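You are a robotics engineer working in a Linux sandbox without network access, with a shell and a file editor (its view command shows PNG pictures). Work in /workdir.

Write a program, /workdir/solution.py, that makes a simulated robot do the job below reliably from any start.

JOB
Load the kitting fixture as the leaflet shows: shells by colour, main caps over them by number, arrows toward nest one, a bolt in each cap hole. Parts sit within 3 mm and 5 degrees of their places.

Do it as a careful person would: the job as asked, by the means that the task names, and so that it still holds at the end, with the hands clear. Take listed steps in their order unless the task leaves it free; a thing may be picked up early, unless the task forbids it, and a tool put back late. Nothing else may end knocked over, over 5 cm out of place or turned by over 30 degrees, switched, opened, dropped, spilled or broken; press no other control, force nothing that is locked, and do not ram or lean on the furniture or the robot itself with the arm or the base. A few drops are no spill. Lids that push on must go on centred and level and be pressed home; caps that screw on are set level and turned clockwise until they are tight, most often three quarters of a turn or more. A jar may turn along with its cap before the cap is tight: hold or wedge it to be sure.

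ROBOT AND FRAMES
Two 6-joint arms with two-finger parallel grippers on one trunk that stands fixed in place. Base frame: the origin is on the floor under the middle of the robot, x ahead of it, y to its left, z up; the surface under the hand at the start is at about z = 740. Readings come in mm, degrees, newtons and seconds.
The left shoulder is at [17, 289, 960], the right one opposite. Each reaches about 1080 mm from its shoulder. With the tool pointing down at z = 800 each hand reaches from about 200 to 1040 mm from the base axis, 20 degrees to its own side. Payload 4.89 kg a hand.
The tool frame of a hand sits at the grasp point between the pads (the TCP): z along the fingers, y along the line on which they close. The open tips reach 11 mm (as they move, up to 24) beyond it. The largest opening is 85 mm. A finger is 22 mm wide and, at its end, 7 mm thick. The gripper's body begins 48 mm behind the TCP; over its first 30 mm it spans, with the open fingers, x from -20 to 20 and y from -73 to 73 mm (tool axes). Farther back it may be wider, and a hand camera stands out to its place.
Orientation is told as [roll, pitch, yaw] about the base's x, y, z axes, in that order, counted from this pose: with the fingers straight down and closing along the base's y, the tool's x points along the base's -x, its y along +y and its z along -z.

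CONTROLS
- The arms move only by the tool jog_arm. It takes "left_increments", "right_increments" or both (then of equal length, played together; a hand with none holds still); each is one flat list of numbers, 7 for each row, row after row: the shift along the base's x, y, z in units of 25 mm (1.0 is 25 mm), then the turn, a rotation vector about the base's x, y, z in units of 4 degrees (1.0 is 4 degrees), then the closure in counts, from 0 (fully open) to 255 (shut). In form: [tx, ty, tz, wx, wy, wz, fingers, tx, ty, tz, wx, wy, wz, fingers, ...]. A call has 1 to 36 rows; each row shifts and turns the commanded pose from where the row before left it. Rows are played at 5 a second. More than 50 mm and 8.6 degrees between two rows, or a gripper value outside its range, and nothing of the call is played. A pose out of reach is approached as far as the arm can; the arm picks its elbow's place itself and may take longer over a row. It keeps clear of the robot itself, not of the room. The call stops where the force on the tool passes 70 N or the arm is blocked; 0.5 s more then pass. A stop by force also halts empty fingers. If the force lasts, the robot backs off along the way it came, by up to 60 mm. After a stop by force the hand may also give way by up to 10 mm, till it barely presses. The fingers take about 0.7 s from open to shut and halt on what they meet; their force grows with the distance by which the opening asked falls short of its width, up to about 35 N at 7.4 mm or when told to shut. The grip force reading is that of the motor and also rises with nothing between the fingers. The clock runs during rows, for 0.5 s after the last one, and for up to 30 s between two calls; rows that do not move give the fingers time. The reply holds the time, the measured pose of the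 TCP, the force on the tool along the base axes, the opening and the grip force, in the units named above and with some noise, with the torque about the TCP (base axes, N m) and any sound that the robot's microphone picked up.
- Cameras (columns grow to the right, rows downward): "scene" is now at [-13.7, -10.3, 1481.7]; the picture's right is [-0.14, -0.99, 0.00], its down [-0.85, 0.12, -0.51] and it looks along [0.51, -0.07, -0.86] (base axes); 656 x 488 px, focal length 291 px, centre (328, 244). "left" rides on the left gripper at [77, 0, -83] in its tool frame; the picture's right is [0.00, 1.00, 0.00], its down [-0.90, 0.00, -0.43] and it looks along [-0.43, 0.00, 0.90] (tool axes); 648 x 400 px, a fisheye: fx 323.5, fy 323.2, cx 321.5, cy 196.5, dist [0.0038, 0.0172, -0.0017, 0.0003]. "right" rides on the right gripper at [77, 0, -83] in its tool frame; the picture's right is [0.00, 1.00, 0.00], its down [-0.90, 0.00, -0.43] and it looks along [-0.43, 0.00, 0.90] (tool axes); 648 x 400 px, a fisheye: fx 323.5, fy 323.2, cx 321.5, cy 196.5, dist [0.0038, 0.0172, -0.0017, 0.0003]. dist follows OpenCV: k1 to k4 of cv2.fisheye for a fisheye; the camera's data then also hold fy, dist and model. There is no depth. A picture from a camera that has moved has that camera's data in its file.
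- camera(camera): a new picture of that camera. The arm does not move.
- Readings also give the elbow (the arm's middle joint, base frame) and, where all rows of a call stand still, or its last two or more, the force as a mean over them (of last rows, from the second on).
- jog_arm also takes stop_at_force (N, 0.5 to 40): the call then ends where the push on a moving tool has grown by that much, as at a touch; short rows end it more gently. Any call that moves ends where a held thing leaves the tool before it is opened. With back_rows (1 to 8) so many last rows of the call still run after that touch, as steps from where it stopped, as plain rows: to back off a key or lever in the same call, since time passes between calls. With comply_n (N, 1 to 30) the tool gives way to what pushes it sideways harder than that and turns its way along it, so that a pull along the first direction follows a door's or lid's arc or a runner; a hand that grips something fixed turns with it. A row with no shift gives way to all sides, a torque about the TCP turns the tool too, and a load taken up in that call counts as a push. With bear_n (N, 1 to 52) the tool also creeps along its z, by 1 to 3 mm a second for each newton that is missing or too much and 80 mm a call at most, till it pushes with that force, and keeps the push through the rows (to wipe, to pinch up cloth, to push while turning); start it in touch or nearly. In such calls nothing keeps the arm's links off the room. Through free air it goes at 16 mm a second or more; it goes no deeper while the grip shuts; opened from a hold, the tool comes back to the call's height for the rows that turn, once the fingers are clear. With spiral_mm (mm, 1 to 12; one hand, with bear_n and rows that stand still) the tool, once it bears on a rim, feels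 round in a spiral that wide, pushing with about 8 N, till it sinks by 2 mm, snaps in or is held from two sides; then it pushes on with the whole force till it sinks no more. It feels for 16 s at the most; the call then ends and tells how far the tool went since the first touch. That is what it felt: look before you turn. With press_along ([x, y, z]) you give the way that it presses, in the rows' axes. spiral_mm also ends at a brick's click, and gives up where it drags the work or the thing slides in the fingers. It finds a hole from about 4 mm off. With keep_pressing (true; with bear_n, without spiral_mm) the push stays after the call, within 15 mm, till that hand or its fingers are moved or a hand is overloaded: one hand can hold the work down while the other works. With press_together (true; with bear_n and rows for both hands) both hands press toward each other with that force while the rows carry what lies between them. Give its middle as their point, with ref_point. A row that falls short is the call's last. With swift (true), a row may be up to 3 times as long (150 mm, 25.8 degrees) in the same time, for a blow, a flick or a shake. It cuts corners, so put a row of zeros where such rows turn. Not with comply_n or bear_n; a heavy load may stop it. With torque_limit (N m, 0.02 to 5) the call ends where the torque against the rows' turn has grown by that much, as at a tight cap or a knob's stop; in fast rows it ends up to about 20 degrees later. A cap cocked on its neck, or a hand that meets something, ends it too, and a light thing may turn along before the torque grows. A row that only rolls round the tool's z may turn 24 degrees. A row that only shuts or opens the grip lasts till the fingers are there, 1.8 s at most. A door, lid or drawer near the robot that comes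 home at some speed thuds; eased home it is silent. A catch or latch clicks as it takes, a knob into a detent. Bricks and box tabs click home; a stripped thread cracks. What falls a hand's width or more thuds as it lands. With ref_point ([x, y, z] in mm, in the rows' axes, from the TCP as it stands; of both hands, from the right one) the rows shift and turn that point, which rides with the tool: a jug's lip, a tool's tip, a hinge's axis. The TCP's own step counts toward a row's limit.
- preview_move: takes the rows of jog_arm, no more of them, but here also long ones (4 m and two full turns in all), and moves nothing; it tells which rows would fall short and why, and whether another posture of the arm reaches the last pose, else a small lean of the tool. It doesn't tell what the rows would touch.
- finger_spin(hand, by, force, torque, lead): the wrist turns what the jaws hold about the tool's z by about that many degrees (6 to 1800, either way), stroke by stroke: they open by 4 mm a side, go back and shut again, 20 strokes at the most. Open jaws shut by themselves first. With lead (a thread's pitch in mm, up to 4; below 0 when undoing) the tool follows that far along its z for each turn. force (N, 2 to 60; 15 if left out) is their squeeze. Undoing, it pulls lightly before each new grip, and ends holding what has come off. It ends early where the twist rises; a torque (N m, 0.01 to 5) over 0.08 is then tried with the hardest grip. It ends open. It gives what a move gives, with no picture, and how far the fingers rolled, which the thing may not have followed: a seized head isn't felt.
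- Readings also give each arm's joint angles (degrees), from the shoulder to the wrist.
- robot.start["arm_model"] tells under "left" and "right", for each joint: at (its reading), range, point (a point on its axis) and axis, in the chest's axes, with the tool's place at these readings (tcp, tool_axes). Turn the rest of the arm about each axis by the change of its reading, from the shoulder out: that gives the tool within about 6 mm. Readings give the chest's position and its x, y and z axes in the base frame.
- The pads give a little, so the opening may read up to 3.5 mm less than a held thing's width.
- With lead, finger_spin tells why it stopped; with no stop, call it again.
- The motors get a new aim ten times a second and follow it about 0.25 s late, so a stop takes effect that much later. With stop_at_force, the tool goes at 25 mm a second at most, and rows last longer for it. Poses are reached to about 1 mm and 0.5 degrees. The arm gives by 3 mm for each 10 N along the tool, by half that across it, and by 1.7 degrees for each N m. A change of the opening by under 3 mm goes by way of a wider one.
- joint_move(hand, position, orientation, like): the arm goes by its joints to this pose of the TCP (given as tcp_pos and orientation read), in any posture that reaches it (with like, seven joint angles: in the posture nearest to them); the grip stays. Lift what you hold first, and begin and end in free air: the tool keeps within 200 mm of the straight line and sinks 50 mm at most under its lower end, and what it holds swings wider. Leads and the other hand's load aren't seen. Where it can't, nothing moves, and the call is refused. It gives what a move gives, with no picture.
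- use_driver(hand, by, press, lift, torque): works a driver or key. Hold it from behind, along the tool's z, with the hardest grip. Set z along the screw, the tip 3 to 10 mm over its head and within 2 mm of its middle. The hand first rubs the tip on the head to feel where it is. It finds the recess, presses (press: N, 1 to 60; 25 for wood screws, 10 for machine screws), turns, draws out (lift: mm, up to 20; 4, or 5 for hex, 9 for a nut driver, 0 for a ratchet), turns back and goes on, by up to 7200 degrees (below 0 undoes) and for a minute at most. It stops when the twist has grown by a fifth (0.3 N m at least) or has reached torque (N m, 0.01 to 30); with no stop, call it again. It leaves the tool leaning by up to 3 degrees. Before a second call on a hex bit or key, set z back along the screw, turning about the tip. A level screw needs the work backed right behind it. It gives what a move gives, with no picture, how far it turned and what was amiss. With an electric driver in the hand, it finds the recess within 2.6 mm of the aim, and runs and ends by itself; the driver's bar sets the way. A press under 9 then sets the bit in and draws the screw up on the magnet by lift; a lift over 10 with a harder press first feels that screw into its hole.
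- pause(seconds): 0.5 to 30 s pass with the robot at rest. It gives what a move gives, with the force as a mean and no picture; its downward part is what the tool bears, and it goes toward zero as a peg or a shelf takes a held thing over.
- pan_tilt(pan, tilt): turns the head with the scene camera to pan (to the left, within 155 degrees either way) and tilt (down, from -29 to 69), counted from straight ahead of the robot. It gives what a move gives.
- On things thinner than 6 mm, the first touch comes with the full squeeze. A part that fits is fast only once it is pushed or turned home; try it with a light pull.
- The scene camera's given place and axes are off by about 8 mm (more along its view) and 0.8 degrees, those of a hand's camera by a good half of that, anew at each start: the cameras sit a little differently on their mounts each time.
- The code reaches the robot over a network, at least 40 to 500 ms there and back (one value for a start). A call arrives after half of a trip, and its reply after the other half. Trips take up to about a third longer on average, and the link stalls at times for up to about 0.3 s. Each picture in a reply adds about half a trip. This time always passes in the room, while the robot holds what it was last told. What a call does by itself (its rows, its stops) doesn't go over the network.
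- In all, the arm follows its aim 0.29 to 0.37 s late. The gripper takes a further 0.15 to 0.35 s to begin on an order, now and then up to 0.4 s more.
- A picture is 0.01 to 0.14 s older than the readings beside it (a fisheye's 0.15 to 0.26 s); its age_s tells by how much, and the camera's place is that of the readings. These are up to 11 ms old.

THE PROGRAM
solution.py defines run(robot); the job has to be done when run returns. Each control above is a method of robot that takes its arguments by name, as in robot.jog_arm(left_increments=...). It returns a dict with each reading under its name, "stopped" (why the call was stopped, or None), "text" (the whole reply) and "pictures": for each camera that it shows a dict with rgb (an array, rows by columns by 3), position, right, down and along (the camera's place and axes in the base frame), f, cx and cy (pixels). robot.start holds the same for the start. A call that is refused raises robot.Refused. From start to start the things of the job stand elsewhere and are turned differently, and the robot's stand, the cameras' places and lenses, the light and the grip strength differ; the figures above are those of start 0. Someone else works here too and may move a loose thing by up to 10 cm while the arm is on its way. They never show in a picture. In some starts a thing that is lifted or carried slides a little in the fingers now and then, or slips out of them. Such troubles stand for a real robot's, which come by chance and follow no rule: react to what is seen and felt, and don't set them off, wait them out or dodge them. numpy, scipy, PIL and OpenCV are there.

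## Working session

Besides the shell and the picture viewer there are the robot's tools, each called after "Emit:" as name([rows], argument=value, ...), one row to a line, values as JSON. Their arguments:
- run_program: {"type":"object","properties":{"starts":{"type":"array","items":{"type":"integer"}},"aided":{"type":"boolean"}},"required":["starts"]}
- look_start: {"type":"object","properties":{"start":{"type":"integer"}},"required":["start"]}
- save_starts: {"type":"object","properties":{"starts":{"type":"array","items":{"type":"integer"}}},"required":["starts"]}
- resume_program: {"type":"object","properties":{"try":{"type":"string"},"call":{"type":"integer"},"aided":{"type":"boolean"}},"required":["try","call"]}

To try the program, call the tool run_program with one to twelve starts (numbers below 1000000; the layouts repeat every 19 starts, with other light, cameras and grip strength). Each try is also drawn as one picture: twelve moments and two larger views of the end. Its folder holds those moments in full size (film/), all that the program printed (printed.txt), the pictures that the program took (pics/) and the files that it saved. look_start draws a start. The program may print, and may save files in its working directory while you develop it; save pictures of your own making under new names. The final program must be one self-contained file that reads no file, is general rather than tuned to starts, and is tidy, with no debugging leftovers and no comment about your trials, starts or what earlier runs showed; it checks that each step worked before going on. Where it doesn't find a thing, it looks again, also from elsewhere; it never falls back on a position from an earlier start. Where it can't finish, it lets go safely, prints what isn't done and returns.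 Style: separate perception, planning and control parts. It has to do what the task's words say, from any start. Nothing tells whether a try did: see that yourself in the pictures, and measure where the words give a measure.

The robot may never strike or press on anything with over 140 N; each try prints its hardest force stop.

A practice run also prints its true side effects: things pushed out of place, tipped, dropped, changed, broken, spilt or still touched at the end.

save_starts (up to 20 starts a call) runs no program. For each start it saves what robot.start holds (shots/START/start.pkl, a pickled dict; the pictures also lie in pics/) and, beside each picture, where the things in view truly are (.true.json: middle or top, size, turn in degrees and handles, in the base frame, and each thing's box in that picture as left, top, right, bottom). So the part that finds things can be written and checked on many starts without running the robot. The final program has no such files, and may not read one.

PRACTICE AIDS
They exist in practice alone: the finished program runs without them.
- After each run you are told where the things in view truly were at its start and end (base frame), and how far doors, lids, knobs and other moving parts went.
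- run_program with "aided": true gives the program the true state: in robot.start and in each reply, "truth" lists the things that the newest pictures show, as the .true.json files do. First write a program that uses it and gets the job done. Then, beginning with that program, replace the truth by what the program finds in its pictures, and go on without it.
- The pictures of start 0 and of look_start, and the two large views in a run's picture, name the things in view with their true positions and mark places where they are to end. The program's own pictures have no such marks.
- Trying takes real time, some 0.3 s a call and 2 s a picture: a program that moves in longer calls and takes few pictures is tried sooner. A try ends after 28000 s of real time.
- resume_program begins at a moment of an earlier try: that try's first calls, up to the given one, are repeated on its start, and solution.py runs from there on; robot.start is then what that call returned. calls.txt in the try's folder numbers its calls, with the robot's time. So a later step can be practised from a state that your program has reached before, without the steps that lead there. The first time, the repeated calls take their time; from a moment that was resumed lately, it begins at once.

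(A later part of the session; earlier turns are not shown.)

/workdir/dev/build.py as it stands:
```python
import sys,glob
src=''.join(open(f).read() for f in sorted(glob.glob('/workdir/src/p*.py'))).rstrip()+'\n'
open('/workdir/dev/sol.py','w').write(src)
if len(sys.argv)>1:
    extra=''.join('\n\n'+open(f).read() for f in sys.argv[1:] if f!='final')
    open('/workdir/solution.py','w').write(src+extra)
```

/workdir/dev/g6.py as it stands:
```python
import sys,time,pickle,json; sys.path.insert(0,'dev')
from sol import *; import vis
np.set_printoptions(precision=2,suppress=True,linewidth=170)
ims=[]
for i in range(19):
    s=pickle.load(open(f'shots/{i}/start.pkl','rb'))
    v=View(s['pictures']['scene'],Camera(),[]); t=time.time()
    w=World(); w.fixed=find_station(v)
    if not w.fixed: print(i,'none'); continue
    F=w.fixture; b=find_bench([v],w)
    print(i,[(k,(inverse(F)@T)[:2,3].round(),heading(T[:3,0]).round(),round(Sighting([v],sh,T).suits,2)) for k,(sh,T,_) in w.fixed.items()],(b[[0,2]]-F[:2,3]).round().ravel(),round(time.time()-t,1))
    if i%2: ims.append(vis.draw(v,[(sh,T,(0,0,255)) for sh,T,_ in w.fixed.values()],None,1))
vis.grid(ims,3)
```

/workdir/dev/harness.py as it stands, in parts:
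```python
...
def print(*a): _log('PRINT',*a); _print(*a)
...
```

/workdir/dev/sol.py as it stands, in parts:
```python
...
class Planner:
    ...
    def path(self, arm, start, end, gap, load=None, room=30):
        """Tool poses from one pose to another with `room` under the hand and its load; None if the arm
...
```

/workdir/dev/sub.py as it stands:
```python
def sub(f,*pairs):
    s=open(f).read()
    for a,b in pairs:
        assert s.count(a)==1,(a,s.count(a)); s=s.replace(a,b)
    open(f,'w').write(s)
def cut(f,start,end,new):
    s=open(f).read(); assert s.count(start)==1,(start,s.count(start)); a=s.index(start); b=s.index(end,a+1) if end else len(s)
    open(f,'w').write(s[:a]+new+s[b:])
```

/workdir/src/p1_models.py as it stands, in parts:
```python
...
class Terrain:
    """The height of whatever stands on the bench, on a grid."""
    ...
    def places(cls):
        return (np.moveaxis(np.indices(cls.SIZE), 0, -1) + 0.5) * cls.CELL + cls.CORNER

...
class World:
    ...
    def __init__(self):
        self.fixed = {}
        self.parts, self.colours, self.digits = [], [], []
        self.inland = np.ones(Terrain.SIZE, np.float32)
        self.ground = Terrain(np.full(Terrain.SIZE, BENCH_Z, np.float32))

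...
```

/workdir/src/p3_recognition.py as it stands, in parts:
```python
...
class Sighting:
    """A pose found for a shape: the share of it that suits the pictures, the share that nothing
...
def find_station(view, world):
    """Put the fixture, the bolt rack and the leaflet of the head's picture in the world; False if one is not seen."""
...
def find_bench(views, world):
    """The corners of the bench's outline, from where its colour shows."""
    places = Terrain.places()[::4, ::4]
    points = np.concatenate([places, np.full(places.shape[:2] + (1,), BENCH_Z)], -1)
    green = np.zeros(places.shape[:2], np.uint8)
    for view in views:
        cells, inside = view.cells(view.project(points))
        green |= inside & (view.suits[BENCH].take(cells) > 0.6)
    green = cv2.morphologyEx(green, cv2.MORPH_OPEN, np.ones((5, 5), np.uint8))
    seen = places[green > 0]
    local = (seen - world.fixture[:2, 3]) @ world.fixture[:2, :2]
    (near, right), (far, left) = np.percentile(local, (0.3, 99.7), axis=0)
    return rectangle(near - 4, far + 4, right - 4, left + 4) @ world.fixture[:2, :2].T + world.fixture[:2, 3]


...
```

View /workdir/start0/pics/000_scene.png

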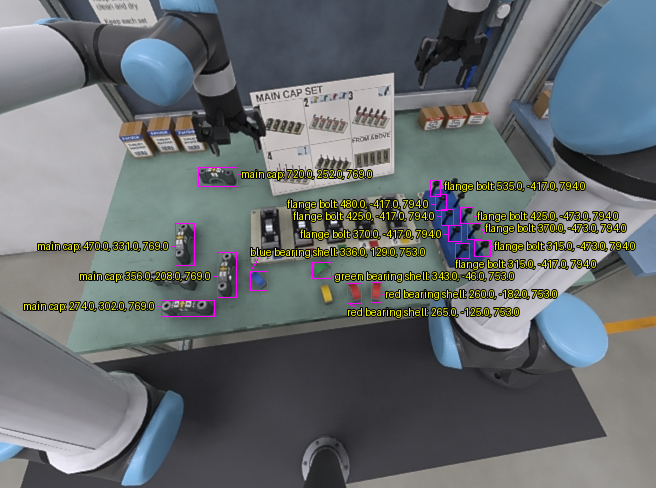

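```bash
cd /workdir && python - <<'E'
import sys; sys.path.insert(0,'dev')
from sub import *
sub('src/p1_models.py',("self.inland = np.ones(Terrain.SIZE, np.float32)","self.inland = np.full(Terrain.SIZE, np.inf, np.float32)"))
sub('src/p3_recognition.py',("""    seen = places[green > 0]
""","""    _, regions, measures, _ = cv2.connectedComponentsWithStats(cv2.dilate(green, np.ones((5, 5), np.uint8)))
    seen = places[(green > 0) & (regions == 1 + measures[1:, cv2.CC_STAT_AREA].argmax())]
"""))
sub('dev/g6.py',("w.fixed=find_station(v)\n    if not w.fixed: print(i,'none'); continue","ok=find_station(v,w)\n    if not ok: print(i,'none',[(k,vars(Sighting([v],sh,T)).get('suits'),Sighting([v],sh,T).adds) for k,(sh,T,_) in w.fixed.items()]); continue"))
E
python dev/build.py && python dev/g6.py
```

```text
0 [('fixture', array([-0.,  0.]), np.float64(1.0), np.float64(0.93)), ('rack', array([ -65., -347.]), np.float64(-0.0), np.float64(0.9)), ('leaflet', array([168., -38.]), np.float64(5.0), np.float64(0.92))] [-272. -708.  482.  704.] 1.0
1 [('fixture', array([0., 0.]), np.float64(0.0), np.float64(0.88)), ('rack', array([ -57., -341.]), np.float64(-0.0), np.float64(0.87)), ('leaflet', array([173., -30.]), np.float64(17.0), np.float64(0.87))] [-278. -701.  503.  666.] 1.0
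2 [('fixture', array([0., 0.]), np.float64(0.0), np.float64(0.88)), ('rack', array([ -58., -344.]), np.float64(0.0), np.float64(0.87)), ('leaflet', array([ 161., -128.]), np.float64(4.0), np.float64(0.87))] [-274. -702.  498.  677.] 1.1
3 [('fixture', array([0., 0.]), np.float64(0.0), np.float64(0.9)), ('rack', array([ -63., -344.]), np.float64(-1.0), np.float64(0.87)), ('leaflet', array([192., -53.]), np.float64(-9.0), np.float64(0.8))] [-289. -695.  502.  683.] 1.0
4 [('fixture', array([0., 0.]), np.float64(0.0), np.float64(0.9)), ('rack', array([ -63., -339.]), np.float64(0.0), np.float64(0.84)), ('leaflet', array([199., -17.]), np.float64(-11.0), np.float64(0.88))] [-284. -679.  504.  694.] 1.0
5 [('fixture', array([-0.,  0.]), np.float64(0.0), np.float64(0.96)), ('rack', array([ -61., -354.]), np.float64(0.0), np.float64(0.9)), ('leaflet', array([193.,  32.]), np.float64(-17.0), np.float64(0.95))] [-289. -717.  520.  712.] 1.1
6 [('fixture', array([0., 0.]), np.float64(1.0), np.float64(0.9)), ('rack', array([ -60., -342.]), np.float64(0.0), np.float64(0.88)), ('leaflet', array([130., -72.]), np.float64(-4.0), np.float64(0.88))] [-277. -701.  503.  686.] 1.0
7 [('fixture', array([0., 0.]), np.float64(1.0), np.float64(0.93)), ('rack', array([ -63., -354.]), np.float64(-0.0), np.float64(0.9)), ('leaflet', array([186., -67.]), np.float64(7.0), np.float64(0.96))] [-282. -715.  535.  711.] 1.1
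8 [('fixture', array([0., 0.]), np.float64(-1.0), np.float64(0.94)), ('rack', array([ -61., -343.]), np.float64(-0.0), np.float64(0.87)), ('leaflet', array([179.,  96.]), np.float64(-5.0), np.float64(0.93))] [-295. -687.  489.  693.] 1.2
9 [('fixture', array([0., 0.]), np.float64(1.0), np.float64(0.94)), ('rack', array([ -61., -346.]), np.float64(1.0), np.float64(0.89)), ('leaflet', array([115., -57.]), np.float64(1.0), np.float64(0.9))] [-279. -710.  448.  698.] 0.9
10 [('fixture', array([0., 0.]), np.float64(-0.0), np.float64(0.95)), ('rack', array([ -60., -347.]), np.float64(0.0), np.float64(0.87)), ('leaflet', array([191., -60.]), np.float64(-3.0), np.float64(0.84))] [-288. -694.  522.  705.] 1.0
11 [('fixture', array([0., 0.]), np.float64(0.0), np.float64(0.92)), ('rack', array([ -60., -348.]), np.float64(0.0), np.float64(0.89)), ('leaflet', array([ 160., -101.]), np.float64(3.0), np.float64(0.96))] [-291. -708.  476.  693.] 1.0
12 [('fixture', array([0., 0.]), np.float64(1.0), np.float64(0.93)), ('rack', array([ -62., -346.]), np.float64(-0.0), np.float64(0.87)), ('leaflet', array([188.,  32.]), np.float64(7.0), np.float64(0.9))] [-286. -705.  501.  686.] 1.0
13 [('fixture', array([0., 0.]), np.float64(0.0), np.float64(0.91)), ('rack', array([ -62., -341.]), np.float64(0.0), np.float64(0.86)), ('leaflet', array([131., -57.]), np.float64(-18.0), np.float64(0.87))] [-282. -692.  462.  691.] 1.1
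14 [('fixture', array([-0., -0.]), np.float64(1.0), np.float64(0.94)), ('rack', array([ -63., -349.]), np.float64(0.0), np.float64(0.91)), ('leaflet', array([164.,  21.]), np.float64(-1.0), np.float64(0.92))] [-280. -711.  504.  699.] 1.1
15 [('fixture', array([0., 0.]), np.float64(0.0), np.float64(0.94)), ('rack', array([ -65., -351.]), np.float64(-0.0), np.float64(0.89)), ('leaflet', array([135., -65.]), np.float64(5.0), np.float64(0.94))] [-294. -712.  526.  710.] 1.1
16 [('fixture', array([-0., -0.]), np.float64(0.0), np.float64(0.95)), ('rack', array([ -62., -349.]), np.float64(-0.0), np.float64(0.9)), ('leaflet', array([109., -75.]), np.float64(2.0), np.float64(0.97))] [-279. -709.  531.  709.] 1.1
17 [('fixture', array([-0.,  0.]), np.float64(-0.0), np.float64(0.94)), ('rack', array([ -60., -344.]), np.float64(-0.0), np.float64(0.87)), ('leaflet', array([197., -63.]), np.float64(11.0), np.float64(0.87))] [-287. -693.  511.  697.] 1.1
18 [('fixture', array([0., 0.]), np.float64(-0.0), np.float64(0.96)), ('rack', array([ -61., -353.]), np.float64(-0.0), np.float64(0.91)), ('leaflet', array([163., -26.]), np.float64(18.0), np.float64(0.97))] [-289. -709.  529.  703.] 1.0
```

```bash
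cd /workdir && python dev/build.py dev/harness.py
```

```text
(no output)
```

Emit:
run_program(starts=[0,3,5], aided=true)

```text
start 0: the program ran to its end; ended at 695 s after 389 calls; force stops 0; side effects: none; picture: runs/011_start0/film.png
truly, at the start (base frame, mm): blue bearing shell middle [336.0, 129.0, 753.0], turned -54.0 degrees; main cap middle [356.0, 208.0, 769.0], turned -96.0 degrees; flange bolt middle [315.0, -417.0, 794.0], turned -90.0 degrees; flange bolt middle [370.0, -417.0, 794.0], turned -73.0 degrees; red bearing shell middle [260.0, -182.0, 753.0], turned 72.0 degrees; main cap middle [470.0, 331.0, 769.0], turned -91.0 degrees; flange bolt middle [425.0, -417.0, 794.0], turned -56.0 degrees; flange bolt middle [480.0, -417.0, 794.0], turned -39.0 degrees; green bearing shell middle [343.0, -46.0, 753.0], turned -152.0 degrees; main cap middle [720.0, 252.0, 769.0], turned -13.0 degrees; flange bolt middle [535.0, -417.0, 794.0], turned -22.0 degrees; flange bolt middle [315.0, -473.0, 794.0], turned -5.0 degrees; red bearing shell middle [265.0, -125.0, 753.0], turned 101.0 degrees; main cap middle [274.0, 302.0, 769.0], turned 174.0 degrees; flange bolt middle [370.0, -473.0, 794.0], turned 12.0 degrees; flange bolt middle [425.0, -473.0, 794.0], turned 29.0 degrees
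truly, at the end (base frame, mm): blue bearing shell middle [485.0, 86.0, 787.0], turned -90.0 degrees; main cap middle [356.0, 208.0, 769.0], turned -96.0 degrees; flange bolt middle [315.0, -417.0, 794.0], turned -90.0 degrees; flange bolt middle [370.0, -417.0, 794.0], turned -73.0 degrees; red bearing shell middle [485.0, -193.0, 787.0], turned 89.0 degrees; main cap middle [470.0, 331.0, 769.0], turned -91.0 degrees; flange bolt middle [425.0, -417.0, 794.0], turned -56.0 degrees; flange bolt middle [480.0, -417.0, 794.0], turned -39.0 degrees; green bearing shell middle [485.0, -100.0, 787.0], turned -90.0 degrees; main cap middle [720.0, 252.0, 769.0], turned -13.0 degrees; flange bolt middle [535.0, -417.0, 794.0], turned -22.0 degrees; flange bolt middle [315.0, -473.0, 794.0], turned -5.0 degrees; red bearing shell middle [485.0, -7.0, 787.0], turned 90.0 degrees; main cap middle [274.0, 302.0, 769.0], turned 174.0 degrees; flange bolt middle [370.0, -473.0, 794.0], turned 12.0 degrees; flange bolt middle [425.0, -473.0, 794.0], turned 29.0 degrees
red shell: it is no longer between the fingers
cap 5: it slipped out of the fingers
Stopped: the cap 5 was not found
Not in place: yellow shell, cap 1, cap 2, cap 5, cap 4, cap 3, bolt, bolt, bolt, bolt, bolt, bolt, bolt, bolt, bolt, bolt
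clock 695.0 calls 389 pics 103 cpu 95

start 3: the program ran to its end; ended at 495 s after 302 calls; force stops 0; side effects: none; picture: runs/011_start3/film.png
truly, at the start (base frame, mm): blue bearing shell middle [377.0, 171.0, 753.0], turned -60.0 degrees; main cap middle [528.0, 437.0, 769.0], turned -14.0 degrees; flange bolt middle [415.0, -217.0, 794.0], turned -90.0 degrees; flange bolt middle [470.0, -217.0, 794.0], turned -73.0 degrees; red bearing shell middle [403.0, -116.0, 753.0], turned 5.0 degrees; main cap middle [648.0, 547.0, 769.0], turned -12.0 degrees; flange bolt middle [525.0, -217.0, 794.0], turned -56.0 degrees; flange bolt middle [580.0, -217.0, 794.0], turned -39.0 degrees; green bearing shell middle [385.0, 310.0, 753.0], turned 34.0 degrees; main cap middle [778.0, 409.0, 769.0], turned -110.0 degrees; flange bolt middle [635.0, -217.0, 794.0], turned -22.0 degrees; flange bolt middle [415.0, -273.0, 794.0], turned -5.0 degrees; red bearing shell middle [434.0, 105.0, 753.0], turned -94.0 degrees; main cap middle [378.0, 493.0, 769.0], turned 25.0 degrees; flange bolt middle [470.0, -273.0, 794.0], turned 12.0 degrees; flange bolt middle [525.0, -273.0, 794.0], turned 29.0 degrees
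truly, at the end (base frame, mm): blue bearing shell middle [585.0, 287.0, 787.0], turned -90.0 degrees; main cap middle [528.0, 437.0, 769.0], turned -14.0 degrees; flange bolt middle [415.0, -217.0, 794.0], turned -90.0 degrees; flange bolt middle [470.0, -217.0, 794.0], turned -73.0 degrees; red bearing shell middle [585.0, 8.0, 787.0], turned 90.0 degrees; main cap middle [648.0, 547.0, 769.0], turned -12.0 degrees; flange bolt middle [525.0, -217.0, 794.0], turned -56.0 degrees; flange bolt middle [580.0, -217.0, 794.0], turned -39.0 degrees; green bearing shell middle [585.0, 101.0, 787.0], turned 90.0 degrees; main cap middle [778.0, 409.0, 769.0], turned -110.0 degrees; flange bolt middle [635.0, -217.0, 794.0], turned -22.0 degrees; flange bolt middle [415.0, -273.0, 794.0], turned -5.0 degrees; red bearing shell middle [585.0, 193.0, 787.0], turned -90.0 degrees; main cap middle [378.0, 493.0, 769.0], turned 25.0 degrees; flange bolt middle [470.0, -273.0, 794.0], turned 12.0 degrees; flange bolt middle [525.0, -273.0, 794.0], turned 29.0 degrees
yellow shell: no way to grip it was found
yellow shell: no way to grip it was found
yellow shell: no way to grip it was found
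yellow shell: no way to grip it was found
yellow shell: no way to grip it was found
yellow shell: no way to grip it was found
yellow shell: no way to grip it was found
yellow shell: no way to grip it was found
yellow shell: no way to grip it was found
yellow shell: no way to grip it was found
yellow shell: no way to grip it was found
Stopped: the yellow shell could not be put in place
k (most recent call last):
  File "solution.py", line 2031, in run
    try: j.run()
         ~~~~~^^
  File "solution.py", line 1949, in run
    self.park(self.hand)
    ~~~~~~~~~^^^^^^^^^^^
  File "solution.py", line 1573, in park
    hand.follow(path or [shifted(hand.tool, 100 * Z), hand.arm.parked])
    ~~~~~~~~~~~^^^^^^^^^^^^^^^^^^^^^^^^^^^^^^^^^^^^^^^^^^^^^^^^^^^^^^^^
  File "solution.py", line 1499, in follow
    return self.play(rows + self.rest(2), **options)
           ~~~~~~~~~^^^^^^^^^^^^^^^^^^^^^^^^^^^^^^^^
  File "solution.py", line 1485, in play
    raise Setback(f"the {self.side} arm stopped: {stopped or 'out of reach'}")
<run_path>.Setback: the left arm stopped: out of reach

clock 494.8 calls 302 pics 71 cpu 67

start 5: the program ran to its end; ended at 629 s after 342 calls; force stops 0; side effects: none; picture: runs/011_start5/film.png
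truly, at the start (base frame, mm): blue bearing shell middle [384.0, 43.0, 753.0], turned -35.0 degrees; main cap middle [481.0, 274.0, 769.0], turned 2.0 degrees; flange bolt middle [415.0, -367.0, 794.0], turned -90.0 degrees; flange bolt middle [470.0, -367.0, 794.0], turned -73.0 degrees; red bearing shell middle [386.0, -207.0, 753.0], turned -155.0 degrees; main cap middle [630.0, 336.0, 769.0], turned -9.0 degrees; flange bolt middle [525.0, -367.0, 794.0], turned -56.0 degrees; flange bolt middle [580.0, -367.0, 794.0], turned -39.0 degrees; green bearing shell middle [433.0, 169.0, 753.0], turned 100.0 degrees; main cap middle [748.0, 269.0, 769.0], turned -17.0 degrees; flange bolt middle [635.0, -367.0, 794.0], turned -22.0 degrees; flange bolt middle [415.0, -423.0, 794.0], turned -5.0 degrees; red bearing shell middle [410.0, -31.0, 753.0], turned 146.0 degrees; main cap middle [390.0, 285.0, 769.0], turned 176.0 degrees; flange bolt middle [470.0, -423.0, 794.0], turned 12.0 degrees; flange bolt middle [525.0, -423.0, 794.0], turned 29.0 degrees
truly, at the end (base frame, mm): blue bearing shell middle [585.0, 136.0, 787.0], turned -90.0 degrees; main cap middle [481.0, 274.0, 769.0], turned 2.0 degrees; flange bolt middle [415.0, -367.0, 794.0], turned -90.0 degrees; flange bolt middle [470.0, -367.0, 794.0], turned -73.0 degrees; red bearing shell middle [585.0, -143.0, 787.0], turned -90.0 degrees; main cap middle [630.0, 336.0, 769.0], turned -9.0 degrees; flange bolt middle [525.0, -367.0, 794.0], turned -56.0 degrees; flange bolt middle [580.0, -367.0, 794.0], turned -39.0 degrees; green bearing shell middle [585.0, -50.0, 787.0], turned 90.0 degrees; main cap middle [748.0, 269.0, 769.0], turned -17.0 degrees; flange bolt middle [635.0, -367.0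, 794.0], turned -22.0 degrees; flange bolt middle [415.0, -423.0, 794.0], turned -5.0 degrees; red bearing shell middle [585.0, 43.0, 787.0], turned 90.0 degrees; main cap middle [390.0, 285.0, 769.0], turned 176.0 degrees; flange bolt middle [470.0, -423.0, 794.0], turned 12.0 degrees; flange bolt middle [525.0, -423.0, 794.0], turned 29.0 degrees
Stopped: the cap 5 was not found
Not in place: yellow shell, cap 1, cap 5, cap 2, cap 4, cap 3, bolt, bolt, bolt, bolt, bolt, bolt, bolt, bolt, bolt, bolt
clock 628.4 calls 342 pics 92 cpu 83
```

```bash
cd /workdir && ls runs/011_start0 && cut -c1-230 runs/011_start0/log.txt
```

```text
calls.txt
film
film.png
log.txt
pics
printed.txt
rec.pkl
solution.py
   7.9 bench [-275.6 -705.6  508.3  700.5]
  74.9 calibrate 12 [ 485.3 -100.3  740.     0.     0.     0. ] share 0.99 [[-3.09, -4.56, -2.83, -0.1, -0.25, -0.45], [0.38, -2.05, 7.13, 0.47, -0.03, 0.09], [0.0, 0.0, 0.0, 0.0, 0.0, 0.0]] 2.5s
 109.5 fixed rack [ -60.2 -345.4   -0.     0.    -0.    -0.1]
 109.5 fixed leaflet [167.7 -34.4   0.   -0.    0.    5.9]
 109.5 bench [-280.2 -702.9  511.4  705.4]
 109.5    find_upright blue shell [13, 14, 15, 16, 17, 18] [ 336.   128.6  740.    -0.    -0.  -144.6] suits 0.94 adds 0.59 area 6460  TRUE d=[ 0.  -0.4  0.2] yaw=-54.0 tilt=0 1.5s
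 109.5    find_upright red shell [13, 14, 15, 16, 17, 18] [ 264.6 -125.2  740.    -0.     0.    10.8] suits 0.94 adds 0.62 area 5263  TRUE d=[-0.4 -0.2  0.2] yaw=101.0 tilt=0 1.2s
 109.5    find_upright green shell [13, 14, 15, 16, 17, 18] [343.3 -46.8 740.    0.    0.  118.2] suits 0.93 adds 0.59 area 7374  TRUE d=[ 0.3 -0.8  0.2] yaw=-152.0 tilt=0 1.4s
 109.5    find_upright red shell [13, 14, 15, 16, 17, 18] [ 259.6 -182.9  740.    -0.    -0.   161.6] suits 0.95 adds 0.63 area 5133  TRUE d=[-0.4 -0.9  0.2] yaw=72.0 tilt=0 1.2s
 109.5    find_upright yellow shell [13, 14, 15, 16, 17, 18] [268.9 -50.6 740.   -0.    0.    8.9] suits 0.94 adds 0.61 area 5686   1.4s
 109.5    find_upright cap None [13, 14, 15, 16, 17, 18] [355.7 207.  740.    0.    0.   -6. ] suits 0.84 adds 0.51 area 14328  TRUE d=[-0.3 -1.  -0.3] yaw=-96.0 tilt=0 1.6s
 109.5    find_upright cap None [13, 14, 15, 16, 17, 18] [470.1 330.6 740.    0.    0.   -1. ] suits 0.80 adds 0.46 area 10383  TRUE d=[ 0.1 -0.4 -0.2] yaw=-91.0 tilt=0 1.6s
 109.5    find_upright cap None [13, 14, 15, 16, 17, 18] [ 356.8  348.8  740.    -0.    -0.  -106.7] suits 0.78 adds 0.45 area 10098   1.7s
 109.5    find_upright cap None [13, 14, 15, 16, 17, 18] [273.8 301.5 740.    0.    0.  -96.2] suits 0.80 adds 0.46 area 7609  TRUE d=[-0.2 -0.5 -0.3] yaw=174.0 tilt=0 1.8s
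 109.5    find_upright cap None [13, 14, 15, 16, 17, 18] [ 720.   251.6  740.     0.     0.  -102.7] suits 0.76 adds 0.17 area 4144  TRUE d=[ 0.  -0.4 -0.2] yaw=-13.0 tilt=0 1.6s
 132.8    track cap None [19] [355.7 207.8 740.2   0.3   0.1  -6.1] suits 0.78 adds 0.48 area 16390 d [ 0.1  0.7  0.2  0.3  0.1 -0.1] TRUE d=[-0.2 -0.4 -0.1] yaw=-96.0 tilt=0 0.1s
 132.8    read_cap [19]  [0.99, 0.7, 0.71, 0.57, 0.5]
 135.5    track cap None [20] [470.  331.6 740.3   0.5   0.1  -0.9] suits 0.82 adds 0.52 area 16383 d [-0.   0.7  0.3  0.5  0.1  0.1] TRUE d=[0.  0.4 0.1] yaw=-91.0 tilt=0 0.1s
 135.5    read_cap [20]  [0.71, 0.99, 0.81, 0.61, 0.57]
 137.9    track cap None [21] [ 356.5  349.5  740.2    0.     0.2 -106.7] suits 0.79 adds 0.43 area 19217 d [-0.3  0.7  0.2  0.1  0.1  0. ]  0.1s
 137.9    read_cap [21] flip [0.52, 0.58, 0.72, 0.6, 0.98]
 140.8    track cap None [22] [273.6 302.2 740.1   0.1   0.2 -96.3] suits 0.82 adds 0.52 area 16970 d [-0.2  0.6  0.1  0.2  0.  -0. ] TRUE d=[-0.4  0.1 -0.1] yaw=174.0 tilt=0 0.1s
 140.8    read_cap [22]  [0.55, 0.6, 0.64, 0.99, 0.57]
 145.7    track cap None [23] [ 719.8  252.4  740.    -0.2    0.3 -103. ] suits 0.81 adds 0.37 area 21027 d [-0.1  0.8  0.   0.1  0.3 -0.3] TRUE d=[-0.1  0.4 -0.2] yaw=-13.0 tilt=0 0.1s
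 145.7    read_cap [23] flip [0.74, 0.81, 0.98, 0.67, 0.72]
 145.7 transfer blue shell call 78 ('right', '[336.  128.6 776.4   0.   35.4]', 19, 39) 0.9s
 151.4    track blue shell [24] [ 336.1  129.1  740.2    0.8   -0.1 -144.3] suits 0.95 adds 0.61 area 9028 d [-0.1  0.5  0.2  0.1 -0.6  0.3] TRUE d=[-0.1  0.1  0.5] yaw=-54.0 tilt=0 0.1s
 153.5    settle [ 0.3  0.8 -1.3]
 155.5    feel [-0.3  0.   0.1] F [-0.7, 0.0, 0.2]
 155.5    track blue shell [25] [ 336.1  129.2  740.6    1.2    0.2 -144.3] suits 0.91 adds 0.56 area 17419 d [-0.   0.   0.6  0.4 -0.8  0. ] TRUE d=[-0.1  0.1  0.9] yaw=-54.0 tilt=0 0.1s
 158.3    close 19 18.8 35.1 call 85
 158.3    release [  0. 186.  34.   0.   0. 180.] tool [484.9  85.7 810.5   0.1   0. ] fall 0.0 n 21 0.1s
 160.1    find_in_hand blue shell [26] [ 336.4  130.   768.7    1.9    0.6 -144. ] suits 0.85 adds 0.34 area 17301 slide [ 0.4 -0.2  0.2  0.  -1.5  0. ] TRUE d=[ 0.1 -0.2 -0.1] yaw=-54.0 tilt=0 0.2s
 160.1    release [  0. 186.  34.   0.   0. 180.] tool [485.3  86.  810.7   1.6   0. ] fall 0.0 n 21 0.1s
 163.7    find_in_hand blue shell [27] [ 486.4   85.   806.5    0.1   -0.5 -179.7] suits 0.92 adds 0.43 area 17252 slide [-0.   0.6 -0.1  0.4  0.2 -0.2] TRUE d=[-0.6  0.1 -0.3] yaw=-90.0 tilt=1 0.2s
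 169.6    settle [-0.6  0.8  0.2]
 169.6    !call 96 jog_arm stopped in row 6 (right hand): the force on the tool changed by as much as was asked; the commanded pose now lies on the row's line, as far along as the tool got None [] [485.9, 85.5, 811.1] F [-0.1, 0.0
 171.3    feel [0.6 0.2 1.6] F [-0.1, 0.0, 0.1]
 175.2    track blue shell [28] [485.3  85.5 774.5  -1.2   0.5 179.9] suits 0.99 adds 0.65 area 7935 d [-0.  -0.2  0.5 -0.3 -0.8 -0.1] TRUE d=[ 0.2 -0.5  0.8] yaw=-90.0 tilt=0 0.1s
 175.2 transfer red shell call 101 ('right', '[ 264.6 -125.2  776.4    0.    10.8]', 19, 39) 1.1s
 180.7    track red shell [29] [ 264.8 -124.9  740.3   -0.5   -0.7   10.4] suits 0.96 adds 0.63 area 9180 d [-0.1  0.5  0.3 -0.4 -0.8 -0.4] TRUE d=[-0.4  0.2  0.5] yaw=101.0 tilt=0 0.1s
 184.0    settle [-0.1  0.3 -0.5]
 186.0    feel [-0.8 -0.2  0.5] F [-1.1, 0.9, -0.5]
 186.0    LOST red shell in look [ 264.6 -124.8  753.3]
 186.0 PRINT red shell: it is no longer between the fingers
 205.5    find_fallen red shell [31, 32, 33] [ 317.1 -168.4  739.9    0.5    0.6 -169. ] suits 0.95 adds 0.64 area 6665  TRUE d=[-0.  -0.5  0.2] yaw=101.0 tilt=0 2.5s
 229.9    find_fallen red shell [34, 35, 36] [ 317.4 -168.2  740.1    1.     0.1 -169. ] suits 0.97 adds 0.65 area 20955  TRUE d=[ 0.3 -0.3  0.4] yaw=101.0 tilt=0 1.8s
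 229.9 transfer red shell call 131 ('right', '[ 317.3 -168.3  776.4    0.    11. ]', 19, 39) 0.8s
 238.6    track red shell [37] [ 317.3 -168.1  740.4    0.9   -0.  -169.2] suits 0.96 adds 0.65 area 9137 d [-0.1  0.2  0.4  0.  -0.6 -0.2] TRUE d=[ 0.1 -0.1  0.6] yaw=101.0 tilt=0 0.1s
 240.6    settle [-0.8 -0.4  0.3]
 242.5    feel [1.1 0.4 0.3] F [0.1, 1.0, -0.6]
 242.5    track red shell [38] [ 316.9 -168.1  740.6    1.3   -0.2 -169.3] suits 0.95 adds 0.64 area 17782 d [-0.5 -0.1  0.6 -0.  -0.9 -0.2] TRUE d=[-0.3 -0.1  0.9] yaw=101.0 tilt=0 0.1s
 245.4    close 19 18.8 34.7 call 138
 245.4    release [  0.  93.  34.   0.   0. 180.] tool [486.8  -7.3 810.7   0.1   0. ] fall 0.0 n 31 0.1s
 248.1    find_in_hand red shell [39] [ 373.8 -113.8  797.1    2.8    0.4 -175.3] suits 0.93 adds 0.44 area 17461 slide [-0.1 -0.5  0.1 -0.2 -1.8  0.2] TRUE d=[0.4 0.1 0.4] yaw=95.0 tilt=0 0.1s
 248.1    release [  0.  93.  34.   0.   0. 180.] tool [486.8  -6.7 810.8   1.9   0.2] fall 0.0 n 21 0.1s
 251.2    find_in_hand red shell [40] [ 484.7   -8.5  806.6   -1.2   -0.3 -179.8] suits 0.95 adds 0.45 area 17805 slide [ 0.3  0.7 -0.8  0.3  0.8 -0.1] TRUE d=[-0.1 -0.5  0.8] yaw=90.0 tilt=2 0.1s
 257.1    settle [ 0.4 -0.2 -0.9]
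 257.1    !call 149 jog_arm stopped in row 5 (right hand): the force on the tool changed by as much as was asked; the commanded pose now lies on the row's line, as far along as the tool got None [] [486.7, -7.2, 810.9] F [-0.2, -0
 258.7    feel [-0.4  0.2  1.9] F [-0.2, -0.1, 1.1]
 262.6    track red shell [41] [485.3  -7.5 774.6  -2.3   0.2 179.6] suits 0.99 adds 0.65 area 8035 d [-0.3 -0.2  0.6 -0.2 -1.5 -0.4] TRUE d=[-0.1 -0.5  0.9] yaw=90.0 tilt=0 0.1s
 262.6 transfer green shell call 154 ('right', '[343.3 -46.8 776.4   0.  -61.8]', 19, 39) 0.9s
 268.6    track green shell [42] [343.2 -46.2 740.1  -0.4   1.4 117.6] suits 0.95 adds 0.61 area 9401 d [ 0.   0.9  0.1 -1.1  0.3 -0.6] TRUE d=[0.3 0.1 0.4] yaw=-152.0 tilt=0 0.1s
 271.9    settle [ 0.1  0.  -0. ]
 273.9    feel [ 0.2 -1.1  1.8] F [0.4, -0.6, 0.8]
 273.9    track green shell [43] [343.5 -46.  740.1  -0.4   0.4 117.9] suits 0.92 adds 0.57 area 17224 d [ 0.2 -0.   0.1 -0.5 -0.1  0.4] TRUE d=[0.4 0.1 0.4] yaw=-152.0 tilt=0 0.1s
 276.7    close 19 19.0 35.0 call 162
 276.7    release [  0.   0.  34.   0.   0. 180.] tool [ 486.3 -100.3  812.2    0.1    0. ] fall 0.0 n 22 0.1s
 278.5    find_in_hand green shell [44] [342.9 -46.6 771.1  -0.8   1.  117.5] suits 0.88 adds 0.38 area 17106 slide [ 0.2  0.2  0.   0.1 -1.   0. ] TRUE d=[-0.2 -0.3  0.3] yaw=-152.0 tilt=0 0.2s
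 278.5    release [  0.   0.  34.   0.   0. 180.] tool [ 486.4 -100.5  812.2    0.9    0. ] fall 0.0 n 23 0.1s
 283.5    find_in_hand green shell [45] [ 485.3 -100.2  807.4    0.9   -0.5 -179.8] suits 0.94 adds 0.45 area 16963 slide [-0.3  0.   0.5  0.3 -0.5 -0.2] TRUE d=[ 0.2 -0.1 -0.4] yaw=-90.0 tilt=1 0.1s
 285.3    settle [ 0.4 -0.1  0.6]
 285.3    !call 170 jog_arm stopped in row 6 (right hand): the force on the tool changed by as much as was asked; the commanded pose now lies on the row's line, as far along as the tool got None [] [486.6, -100.3, 812.8] F [0.0, -
 287.1    feel [0.5 0.2 1.1] F [0.0, -0.1, 0.8]
 291.4    track green shell [46] [ 485.9 -100.9  772.2    0.9    6.1  179.7] suits 0.99 adds 0.65 area 7634 d [ 0.7  0.2 -1.8 -3.9  0.6 -0.2] TRUE d=[ 1.  -0.1 -1.6] yaw=-90.0 tilt=0 0.1s
 291.4 transfer red shell call 175 ('right', '[ 259.6 -182.9  776.4    0.   -18.4]', 19, 39) 1.0s
 296.4    track red shell [47] [ 259.7 -182.7  740.1   -0.4    0.9  161.3] suits 0.96 adds 0.63 area 9143 d [-0.   0.3  0.1 -0.6 -0.2 -0.3] TRUE d=[-0.4 -0.6  0.4] yaw=72.0 tilt=0 0.1s
 299.7    settle [ 0.6 -0.7 -0.5]
 301.7    feel [-0.4 -0.3 -0.7] F [0.6, 0.2, 0.4]
 301.7    track red shell [48] [ 259.8 -182.4  740.5   -1.6    0.4  161.6] suits 0.93 adds 0.60 area 17597 d [-0.   0.3  0.5 -0.5 -1.   0.3] TRUE d=[-0.4 -0.3  0.7] yaw=72.0 tilt=0 0.1s
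 304.2    close 19 19.0 34.9 call 183
 304.2    release [  0. -93.  34.   0.   0. 180.] tool [ 485.2 -193.3  809.7    0.4    0. ] fall 0.0 n 30 0.1s
 306.8    find_in_hand red shell [49] [ 330.2 -185.4  769.    -2.6    0.4  170.8] suits 0.92 adds 0.43 area 17539 slide [ 0.6  0.3  0.2  0.  -1.5 -0.1] TRUE d=[-0.2  0.7  0.2] yaw=80.0 tilt=1 0.2s
 306.8    release [  0. -93.  34.   0.   0. 180.] tool [ 485.8 -193.6  809.8    1.9   -0. ] fall 0.0 n 21 0.1s
 310.2    find_in_hand red shell [50] [ 484.5 -194.2  806.5   -1.3   -0.3 -179.3] suits 0.95 adds 0.44 area 17820 slide [ 0.  -0.3 -1.2 -0.   0.8 -0.4] TRUE d=[-0.4 -0.2  0.8] yaw=90.0 tilt=2 0.1s
 313.3    settle [ 0.4 -0.  -0.3]
 313.3    !call 192 jog_arm stopped in row 5 (right hand): the force on the tool changed by as much as was asked; the commanded pose now lies on the row's line, as far along as the tool got None [] [485.4, -192.8, 810.1] F [-0.4, 
 314.9    feel [-0.4  0.5  2.4] F [-0.4, 0.1, -0.8]
 318.8    track red shell [51] [ 485.6 -193.1  774.6   -1.6   -1.   179.7] suits 0.98 adds 0.64 area 8003 d [-0.  -0.   0.6  0.6 -1.  -0.3] TRUE d=[ 0.3 -0.3  0.9] yaw=89.0 tilt=0 0.1s
 318.8 transfer yellow shell call 197 ('right', '[268.9 -50.6 776.4   0.    8.9]', 19, 39) 1.1s
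 323.9    track yellow shell [52] [269.1 -50.2 740.4  -0.4  -1.    8.6] suits 0.96 adds 0.63 area 9201 d [-0.1  0.4  0.4 -0.3 -1.  -0.3]  0.1s
 325.9    settle [0.3 0.7 0.3]
 327.9    feel [ 0.1  0.6 -0.2] F [0.3, -0.5, 0.4]
 327.9    track yellow shell [53] [268.9 -49.8 740.5  -0.1  -1.    8.9] suits 0.93 adds 0.60 area 17572 d [-0.2  0.3  0.5 -0.1 -1.1  0.3]  0.1s
 330.5    close 19 18.9 34.7 call 204
 330.5    release [   0. -186.   34.    0.    0.    0.] tool [ 485.7 -286.3  810.2    0.1    0. ] fall 0.0 n 49 0.1s
 334.5    find_in_hand yellow shell [54] [ 342.9 -224.8  752.9    0.2   -1.3    1.7] suits 0.91 adds 0.46 area 16401 slide [ 4.5  0.   8.8  0.  -1.4  0. ]  0.2s
 334.5    release [   0. -186.   34.    0.    0.    0.] tool [ 490.4 -286.3  818.9    1.5    0.1] fall 0.0 n 21 0.1s
 338.4    find_in_hand yellow shell [55] [ 485.1 -288.   806.7   -0.5    0.1    0.1] suits 0.96 adds 0.50 area 16382 slide [-0.   0.2 -0.1  0.1  0.1 -0.2]  0.2s
 344.2    settle [-0.7 -0.6  0. ]
 344.2    !call 215 jog_arm stopped in row 5 (right hand): the force on the tool changed by as much as was asked; the commanded pose now lies on the row's line, as far along as the tool got None [] [490.3, -285.9, 820.4] F [-0.2, 
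 346.0    feel [-0.1  0.6  2.6] F [-0.2, -0.2, 0.6]
 349.9    track yellow shell [56] [ 485.6 -285.8  775.5    0.3   -1.4   -0. ] suits 0.99 adds 0.66 area 7611 d [-0.1  0.4  1.5  0.3 -1.4 -0.1]  0.1s
 349.9 transfer cap 5 call 220 ('right', '[356.6 349.4 787.9   0.   73.3]', 24, 44) 0.8s
 356.6    track cap 5 [57] [355.7 348.5 740.9   0.6   1.5  73.1] suits 0.81 adds 0.50 area 11826 d [-0.1 -0.7  0.9 -0.4  1.5 -0.1]  0.1s
 356.6    read_cap [57]  [0.55, 0.54, 0.6, 0.64, 0.7]
 360.0    settle [-0.2 -0.1  0.5]
 362.8    feel [ 1.2 -0.   0.6] F [-0.4, -0.5, 0.3]
 362.8    track cap 5 [58] [356.3 348.6 740.7  -0.2   0.5  73.1] suits 0.72 adds 0.38 area 28311 d [-0.1  0.2  0.7 -0.4  0.2 -0. ]  0.1s
 365.6    close 24 23.8 34.9 call 228
 365.6    release [   0. -186.   34.    0.    0.    0.] tool [ 485.6 -286.3  822.5    0.2    0. ] fall 0.0 n 96 0.2s
 365.6    !call 230 jog_arm stopped in row 20 (right hand): the held thing left the tool; the commanded pose is now the measured one None [] [325.1, 43.5, 803.9] F [-0.1, 0.1, 0.0] gap 0.0
 370.4 PRINT cap 5: it slipped out of the fingers
 370.4    LOST cap 5 in note_drop [324.9  43.4 784.1]
 390.8    find_fallen cap 5 [59, 60, 61] [329.3 105.2 739.6   0.3   0.1  48.5] suits 0.80 adds 0.44 area 14345   2.7s
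 416.1    find_fallen cap 5 [62, 63, 64] [329.5 105.  740.2  -0.3   0.   48.5] suits 0.79 adds 0.41 area 41731   2.7s
 416.1    read_cap [62, 63, 64]  [0.55, 0.58, 0.73, 0.6, 0.98]
 416.1 transfer cap 5 call 253 ('right', '[329.5 105.1 787.9   0.   48.5]', 24, 44) 0.5s
 423.4    track cap 5 [65] [329.  104.5 741.1  -0.5   0.7  48.6] suits 0.76 adds 0.43 area 11944 d [-0.3 -0.3  1.  -0.7  0.4  0.1]  0.1s
 423.4    read_cap [65]  [0.54, 0.5, 0.52, 0.62, 0.6]
 425.3    settle [0.2 0.6 0.1]
 428.1    feel [ 0.2 -0.3 -0.6] F [-0.2, -0.6, 0.4]
 428.1    track cap 5 [66] [328.6 104.4 740.5  -0.3   0.5  48.5] suits 0.73 adds 0.35 area 28818 d [-0.4 -0.2  0.5 -0.5  0.4 -0. ]  0.1s
 430.9    close 24 23.9 34.7 call 260
 430.9    release [   0. -186.   34.    0.    0.    0.] tool [ 485.8 -286.3  821.3    0.     0. ] fall 0.0 n 65 0.1s
 436.1    find_in_hand cap 5 [67] [ 345.6 -226.   803.7   -0.3    1.     4.2] suits 0.71 adds 0.02 area 28992 slide [-0.5  0.1 -1.2  0.1  0.6 -0.1]  0.2s
 436.1    release [   0. -186.   34.    0.    0.    0.] tool [ 485.8 -286.3  821.3    0.     0. ] fall 0.0 n 21 0.1s
 439.4    LOST yellow shell in look [ 485.3 -285.9  788.7]
 439.4    find_in_hand cap 5 [68] [ 486.5 -285.3  815.8    0.3   -0.3    0.2] suits 0.75 adds -0.04 area 28522 slide [-1.  -0.1 -0.5 -0.   0.1 -0.1]  0.3s
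 442.7    settle [ 0.3  0.2 -0.1]
 442.7    !call 269 jog_arm stopped in row 4 (right hand): the force on the tool changed by as much as was asked; the commanded pose now lies on the row's line, as far along as the tool got None [] [486.3, -286.0, 831.8] F [0.9, -
 444.1    feel [ 0.5  0.3 11.5] F [0.9, -0.4, -5.6]
 444.1    release [   0. -186.   34.    0.    0.    0.] tool [ 485.8 -286.3  821.3    0.     0. ] fall 0.0 n 2 0.1s
 446.2    find_in_hand cap 5 [69] [ 488.5 -284.3  865.6    0.9   -1.2    0.1] suits 0.75 adds -0.07 area 28818 slide [-0.7 -0.  -0.5 -0.6 -0.9 -0. ]  0.2s
 446.2    release [   0. -186.   34.    0.    0.    0.] tool [ 485.8 -286.3  821.3    0.     0. ] fall 0.0 n 2 0.1s
 448.3    find_in_hand cap 5 [70] [ 487.  -285.6  865.9    0.6   -0.8    0.1] suits 0.75 adds -0.07 area 28787 slide [-0.6 -0.1 -0.6 -0.7 -0.9 -0. ]  0.2s
 454.9    settle [-0.5 -0.4 -0.4]
 454.9    !call 280 jog_arm stopped in row 4 (right hand): the force on the tool changed by as much as was asked; the commanded pose now lies on the row's line, as far along as the tool got None [] [485.4, -286.3, 829.7] F [-1.9, 
 456.3    feel [-0.4 -0.   9.4] F [-1.9, 1.3, -6.6]
 456.3    !call 281 jog_arm stopped in row 2 (right hand): it sank and bears again, or is held from two sides; the commanded pose is now the measured one None [] [483.7, -286.1, 821.3] F [-0.7, -0.7, -6.2] gap 23.9
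 456.3    spiral: clock: 460.6 left_tcp_pos: [449.0, 650.2, 1009.6] left_orientation: [0.0, 0.0, 0.1] left_wrist_force: [-0.2, 0.9, -0.9] left_mean force: [0.17, 0.0, -0.04] left_torque: [0.04, 0.0, -0.02] left_finger_gap: 85.1 le
 460.6    !call 282 jog_arm stopped in row 3 (right hand): the force on the tool changed by as much as was asked; the commanded pose now lies on the row's line, as far along as the tool got None [] [485.1, -286.4, 821.3] F [-0.7, 
 461.8    feel [-0.7 -0.1  1. ] F [-0.7, -0.2, -6.7]
 465.9    track cap 5 [71] [ 486.2 -286.6  774.3   -0.2    0.3    0.3] suits 0.81 adds 0.01 area 12573 d [ 0.9 -0.2  0.3 -0.2  0.3  0.3]  0.1s
 465.9    LOST cap 5 in confirm [ 485.4 -286.3  802.7]
 465.9    LOST cap 5 in put_down [ 485.4 -286.3  802.7]
 484.1    find_fallen yellow shell [72, 73, 74] [ 485.3 -284.7  826.4  -33.2  127.9  -50.5] suits 0.94 adds 0.07 area 3506   2.6s
 509.0    find_fallen yellow shell [75, 76, 77] [ 531.5 -287.4  813.9    0.9 -151.4    4.3] suits 0.96 adds 0.07 area 6806   1.8s
 532.3    find_fallen cap 5 [78, 79, 80] None   2.1s
 569.5    find_fallen cap 5 [81, 82, 83, 84] None   2.7s
 607.9    find_fallen cap 5 [85, 86, 87, 88, 89, 90] None   5.4s
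 677.8    find_fallen cap 5 [91, 92, 93, 94, 95, 96, 97, 98, 99, 100, 101, 102] None   9.5s
 677.8 PRINT Stopped: the cap 5 was not found
 695.0 PRINT Not in place: yellow shell, cap 1, cap 2, cap 5, cap 4, cap 3, bolt, bolt, bolt, bolt, bolt, bolt, bolt, bolt, bolt, bolt
```

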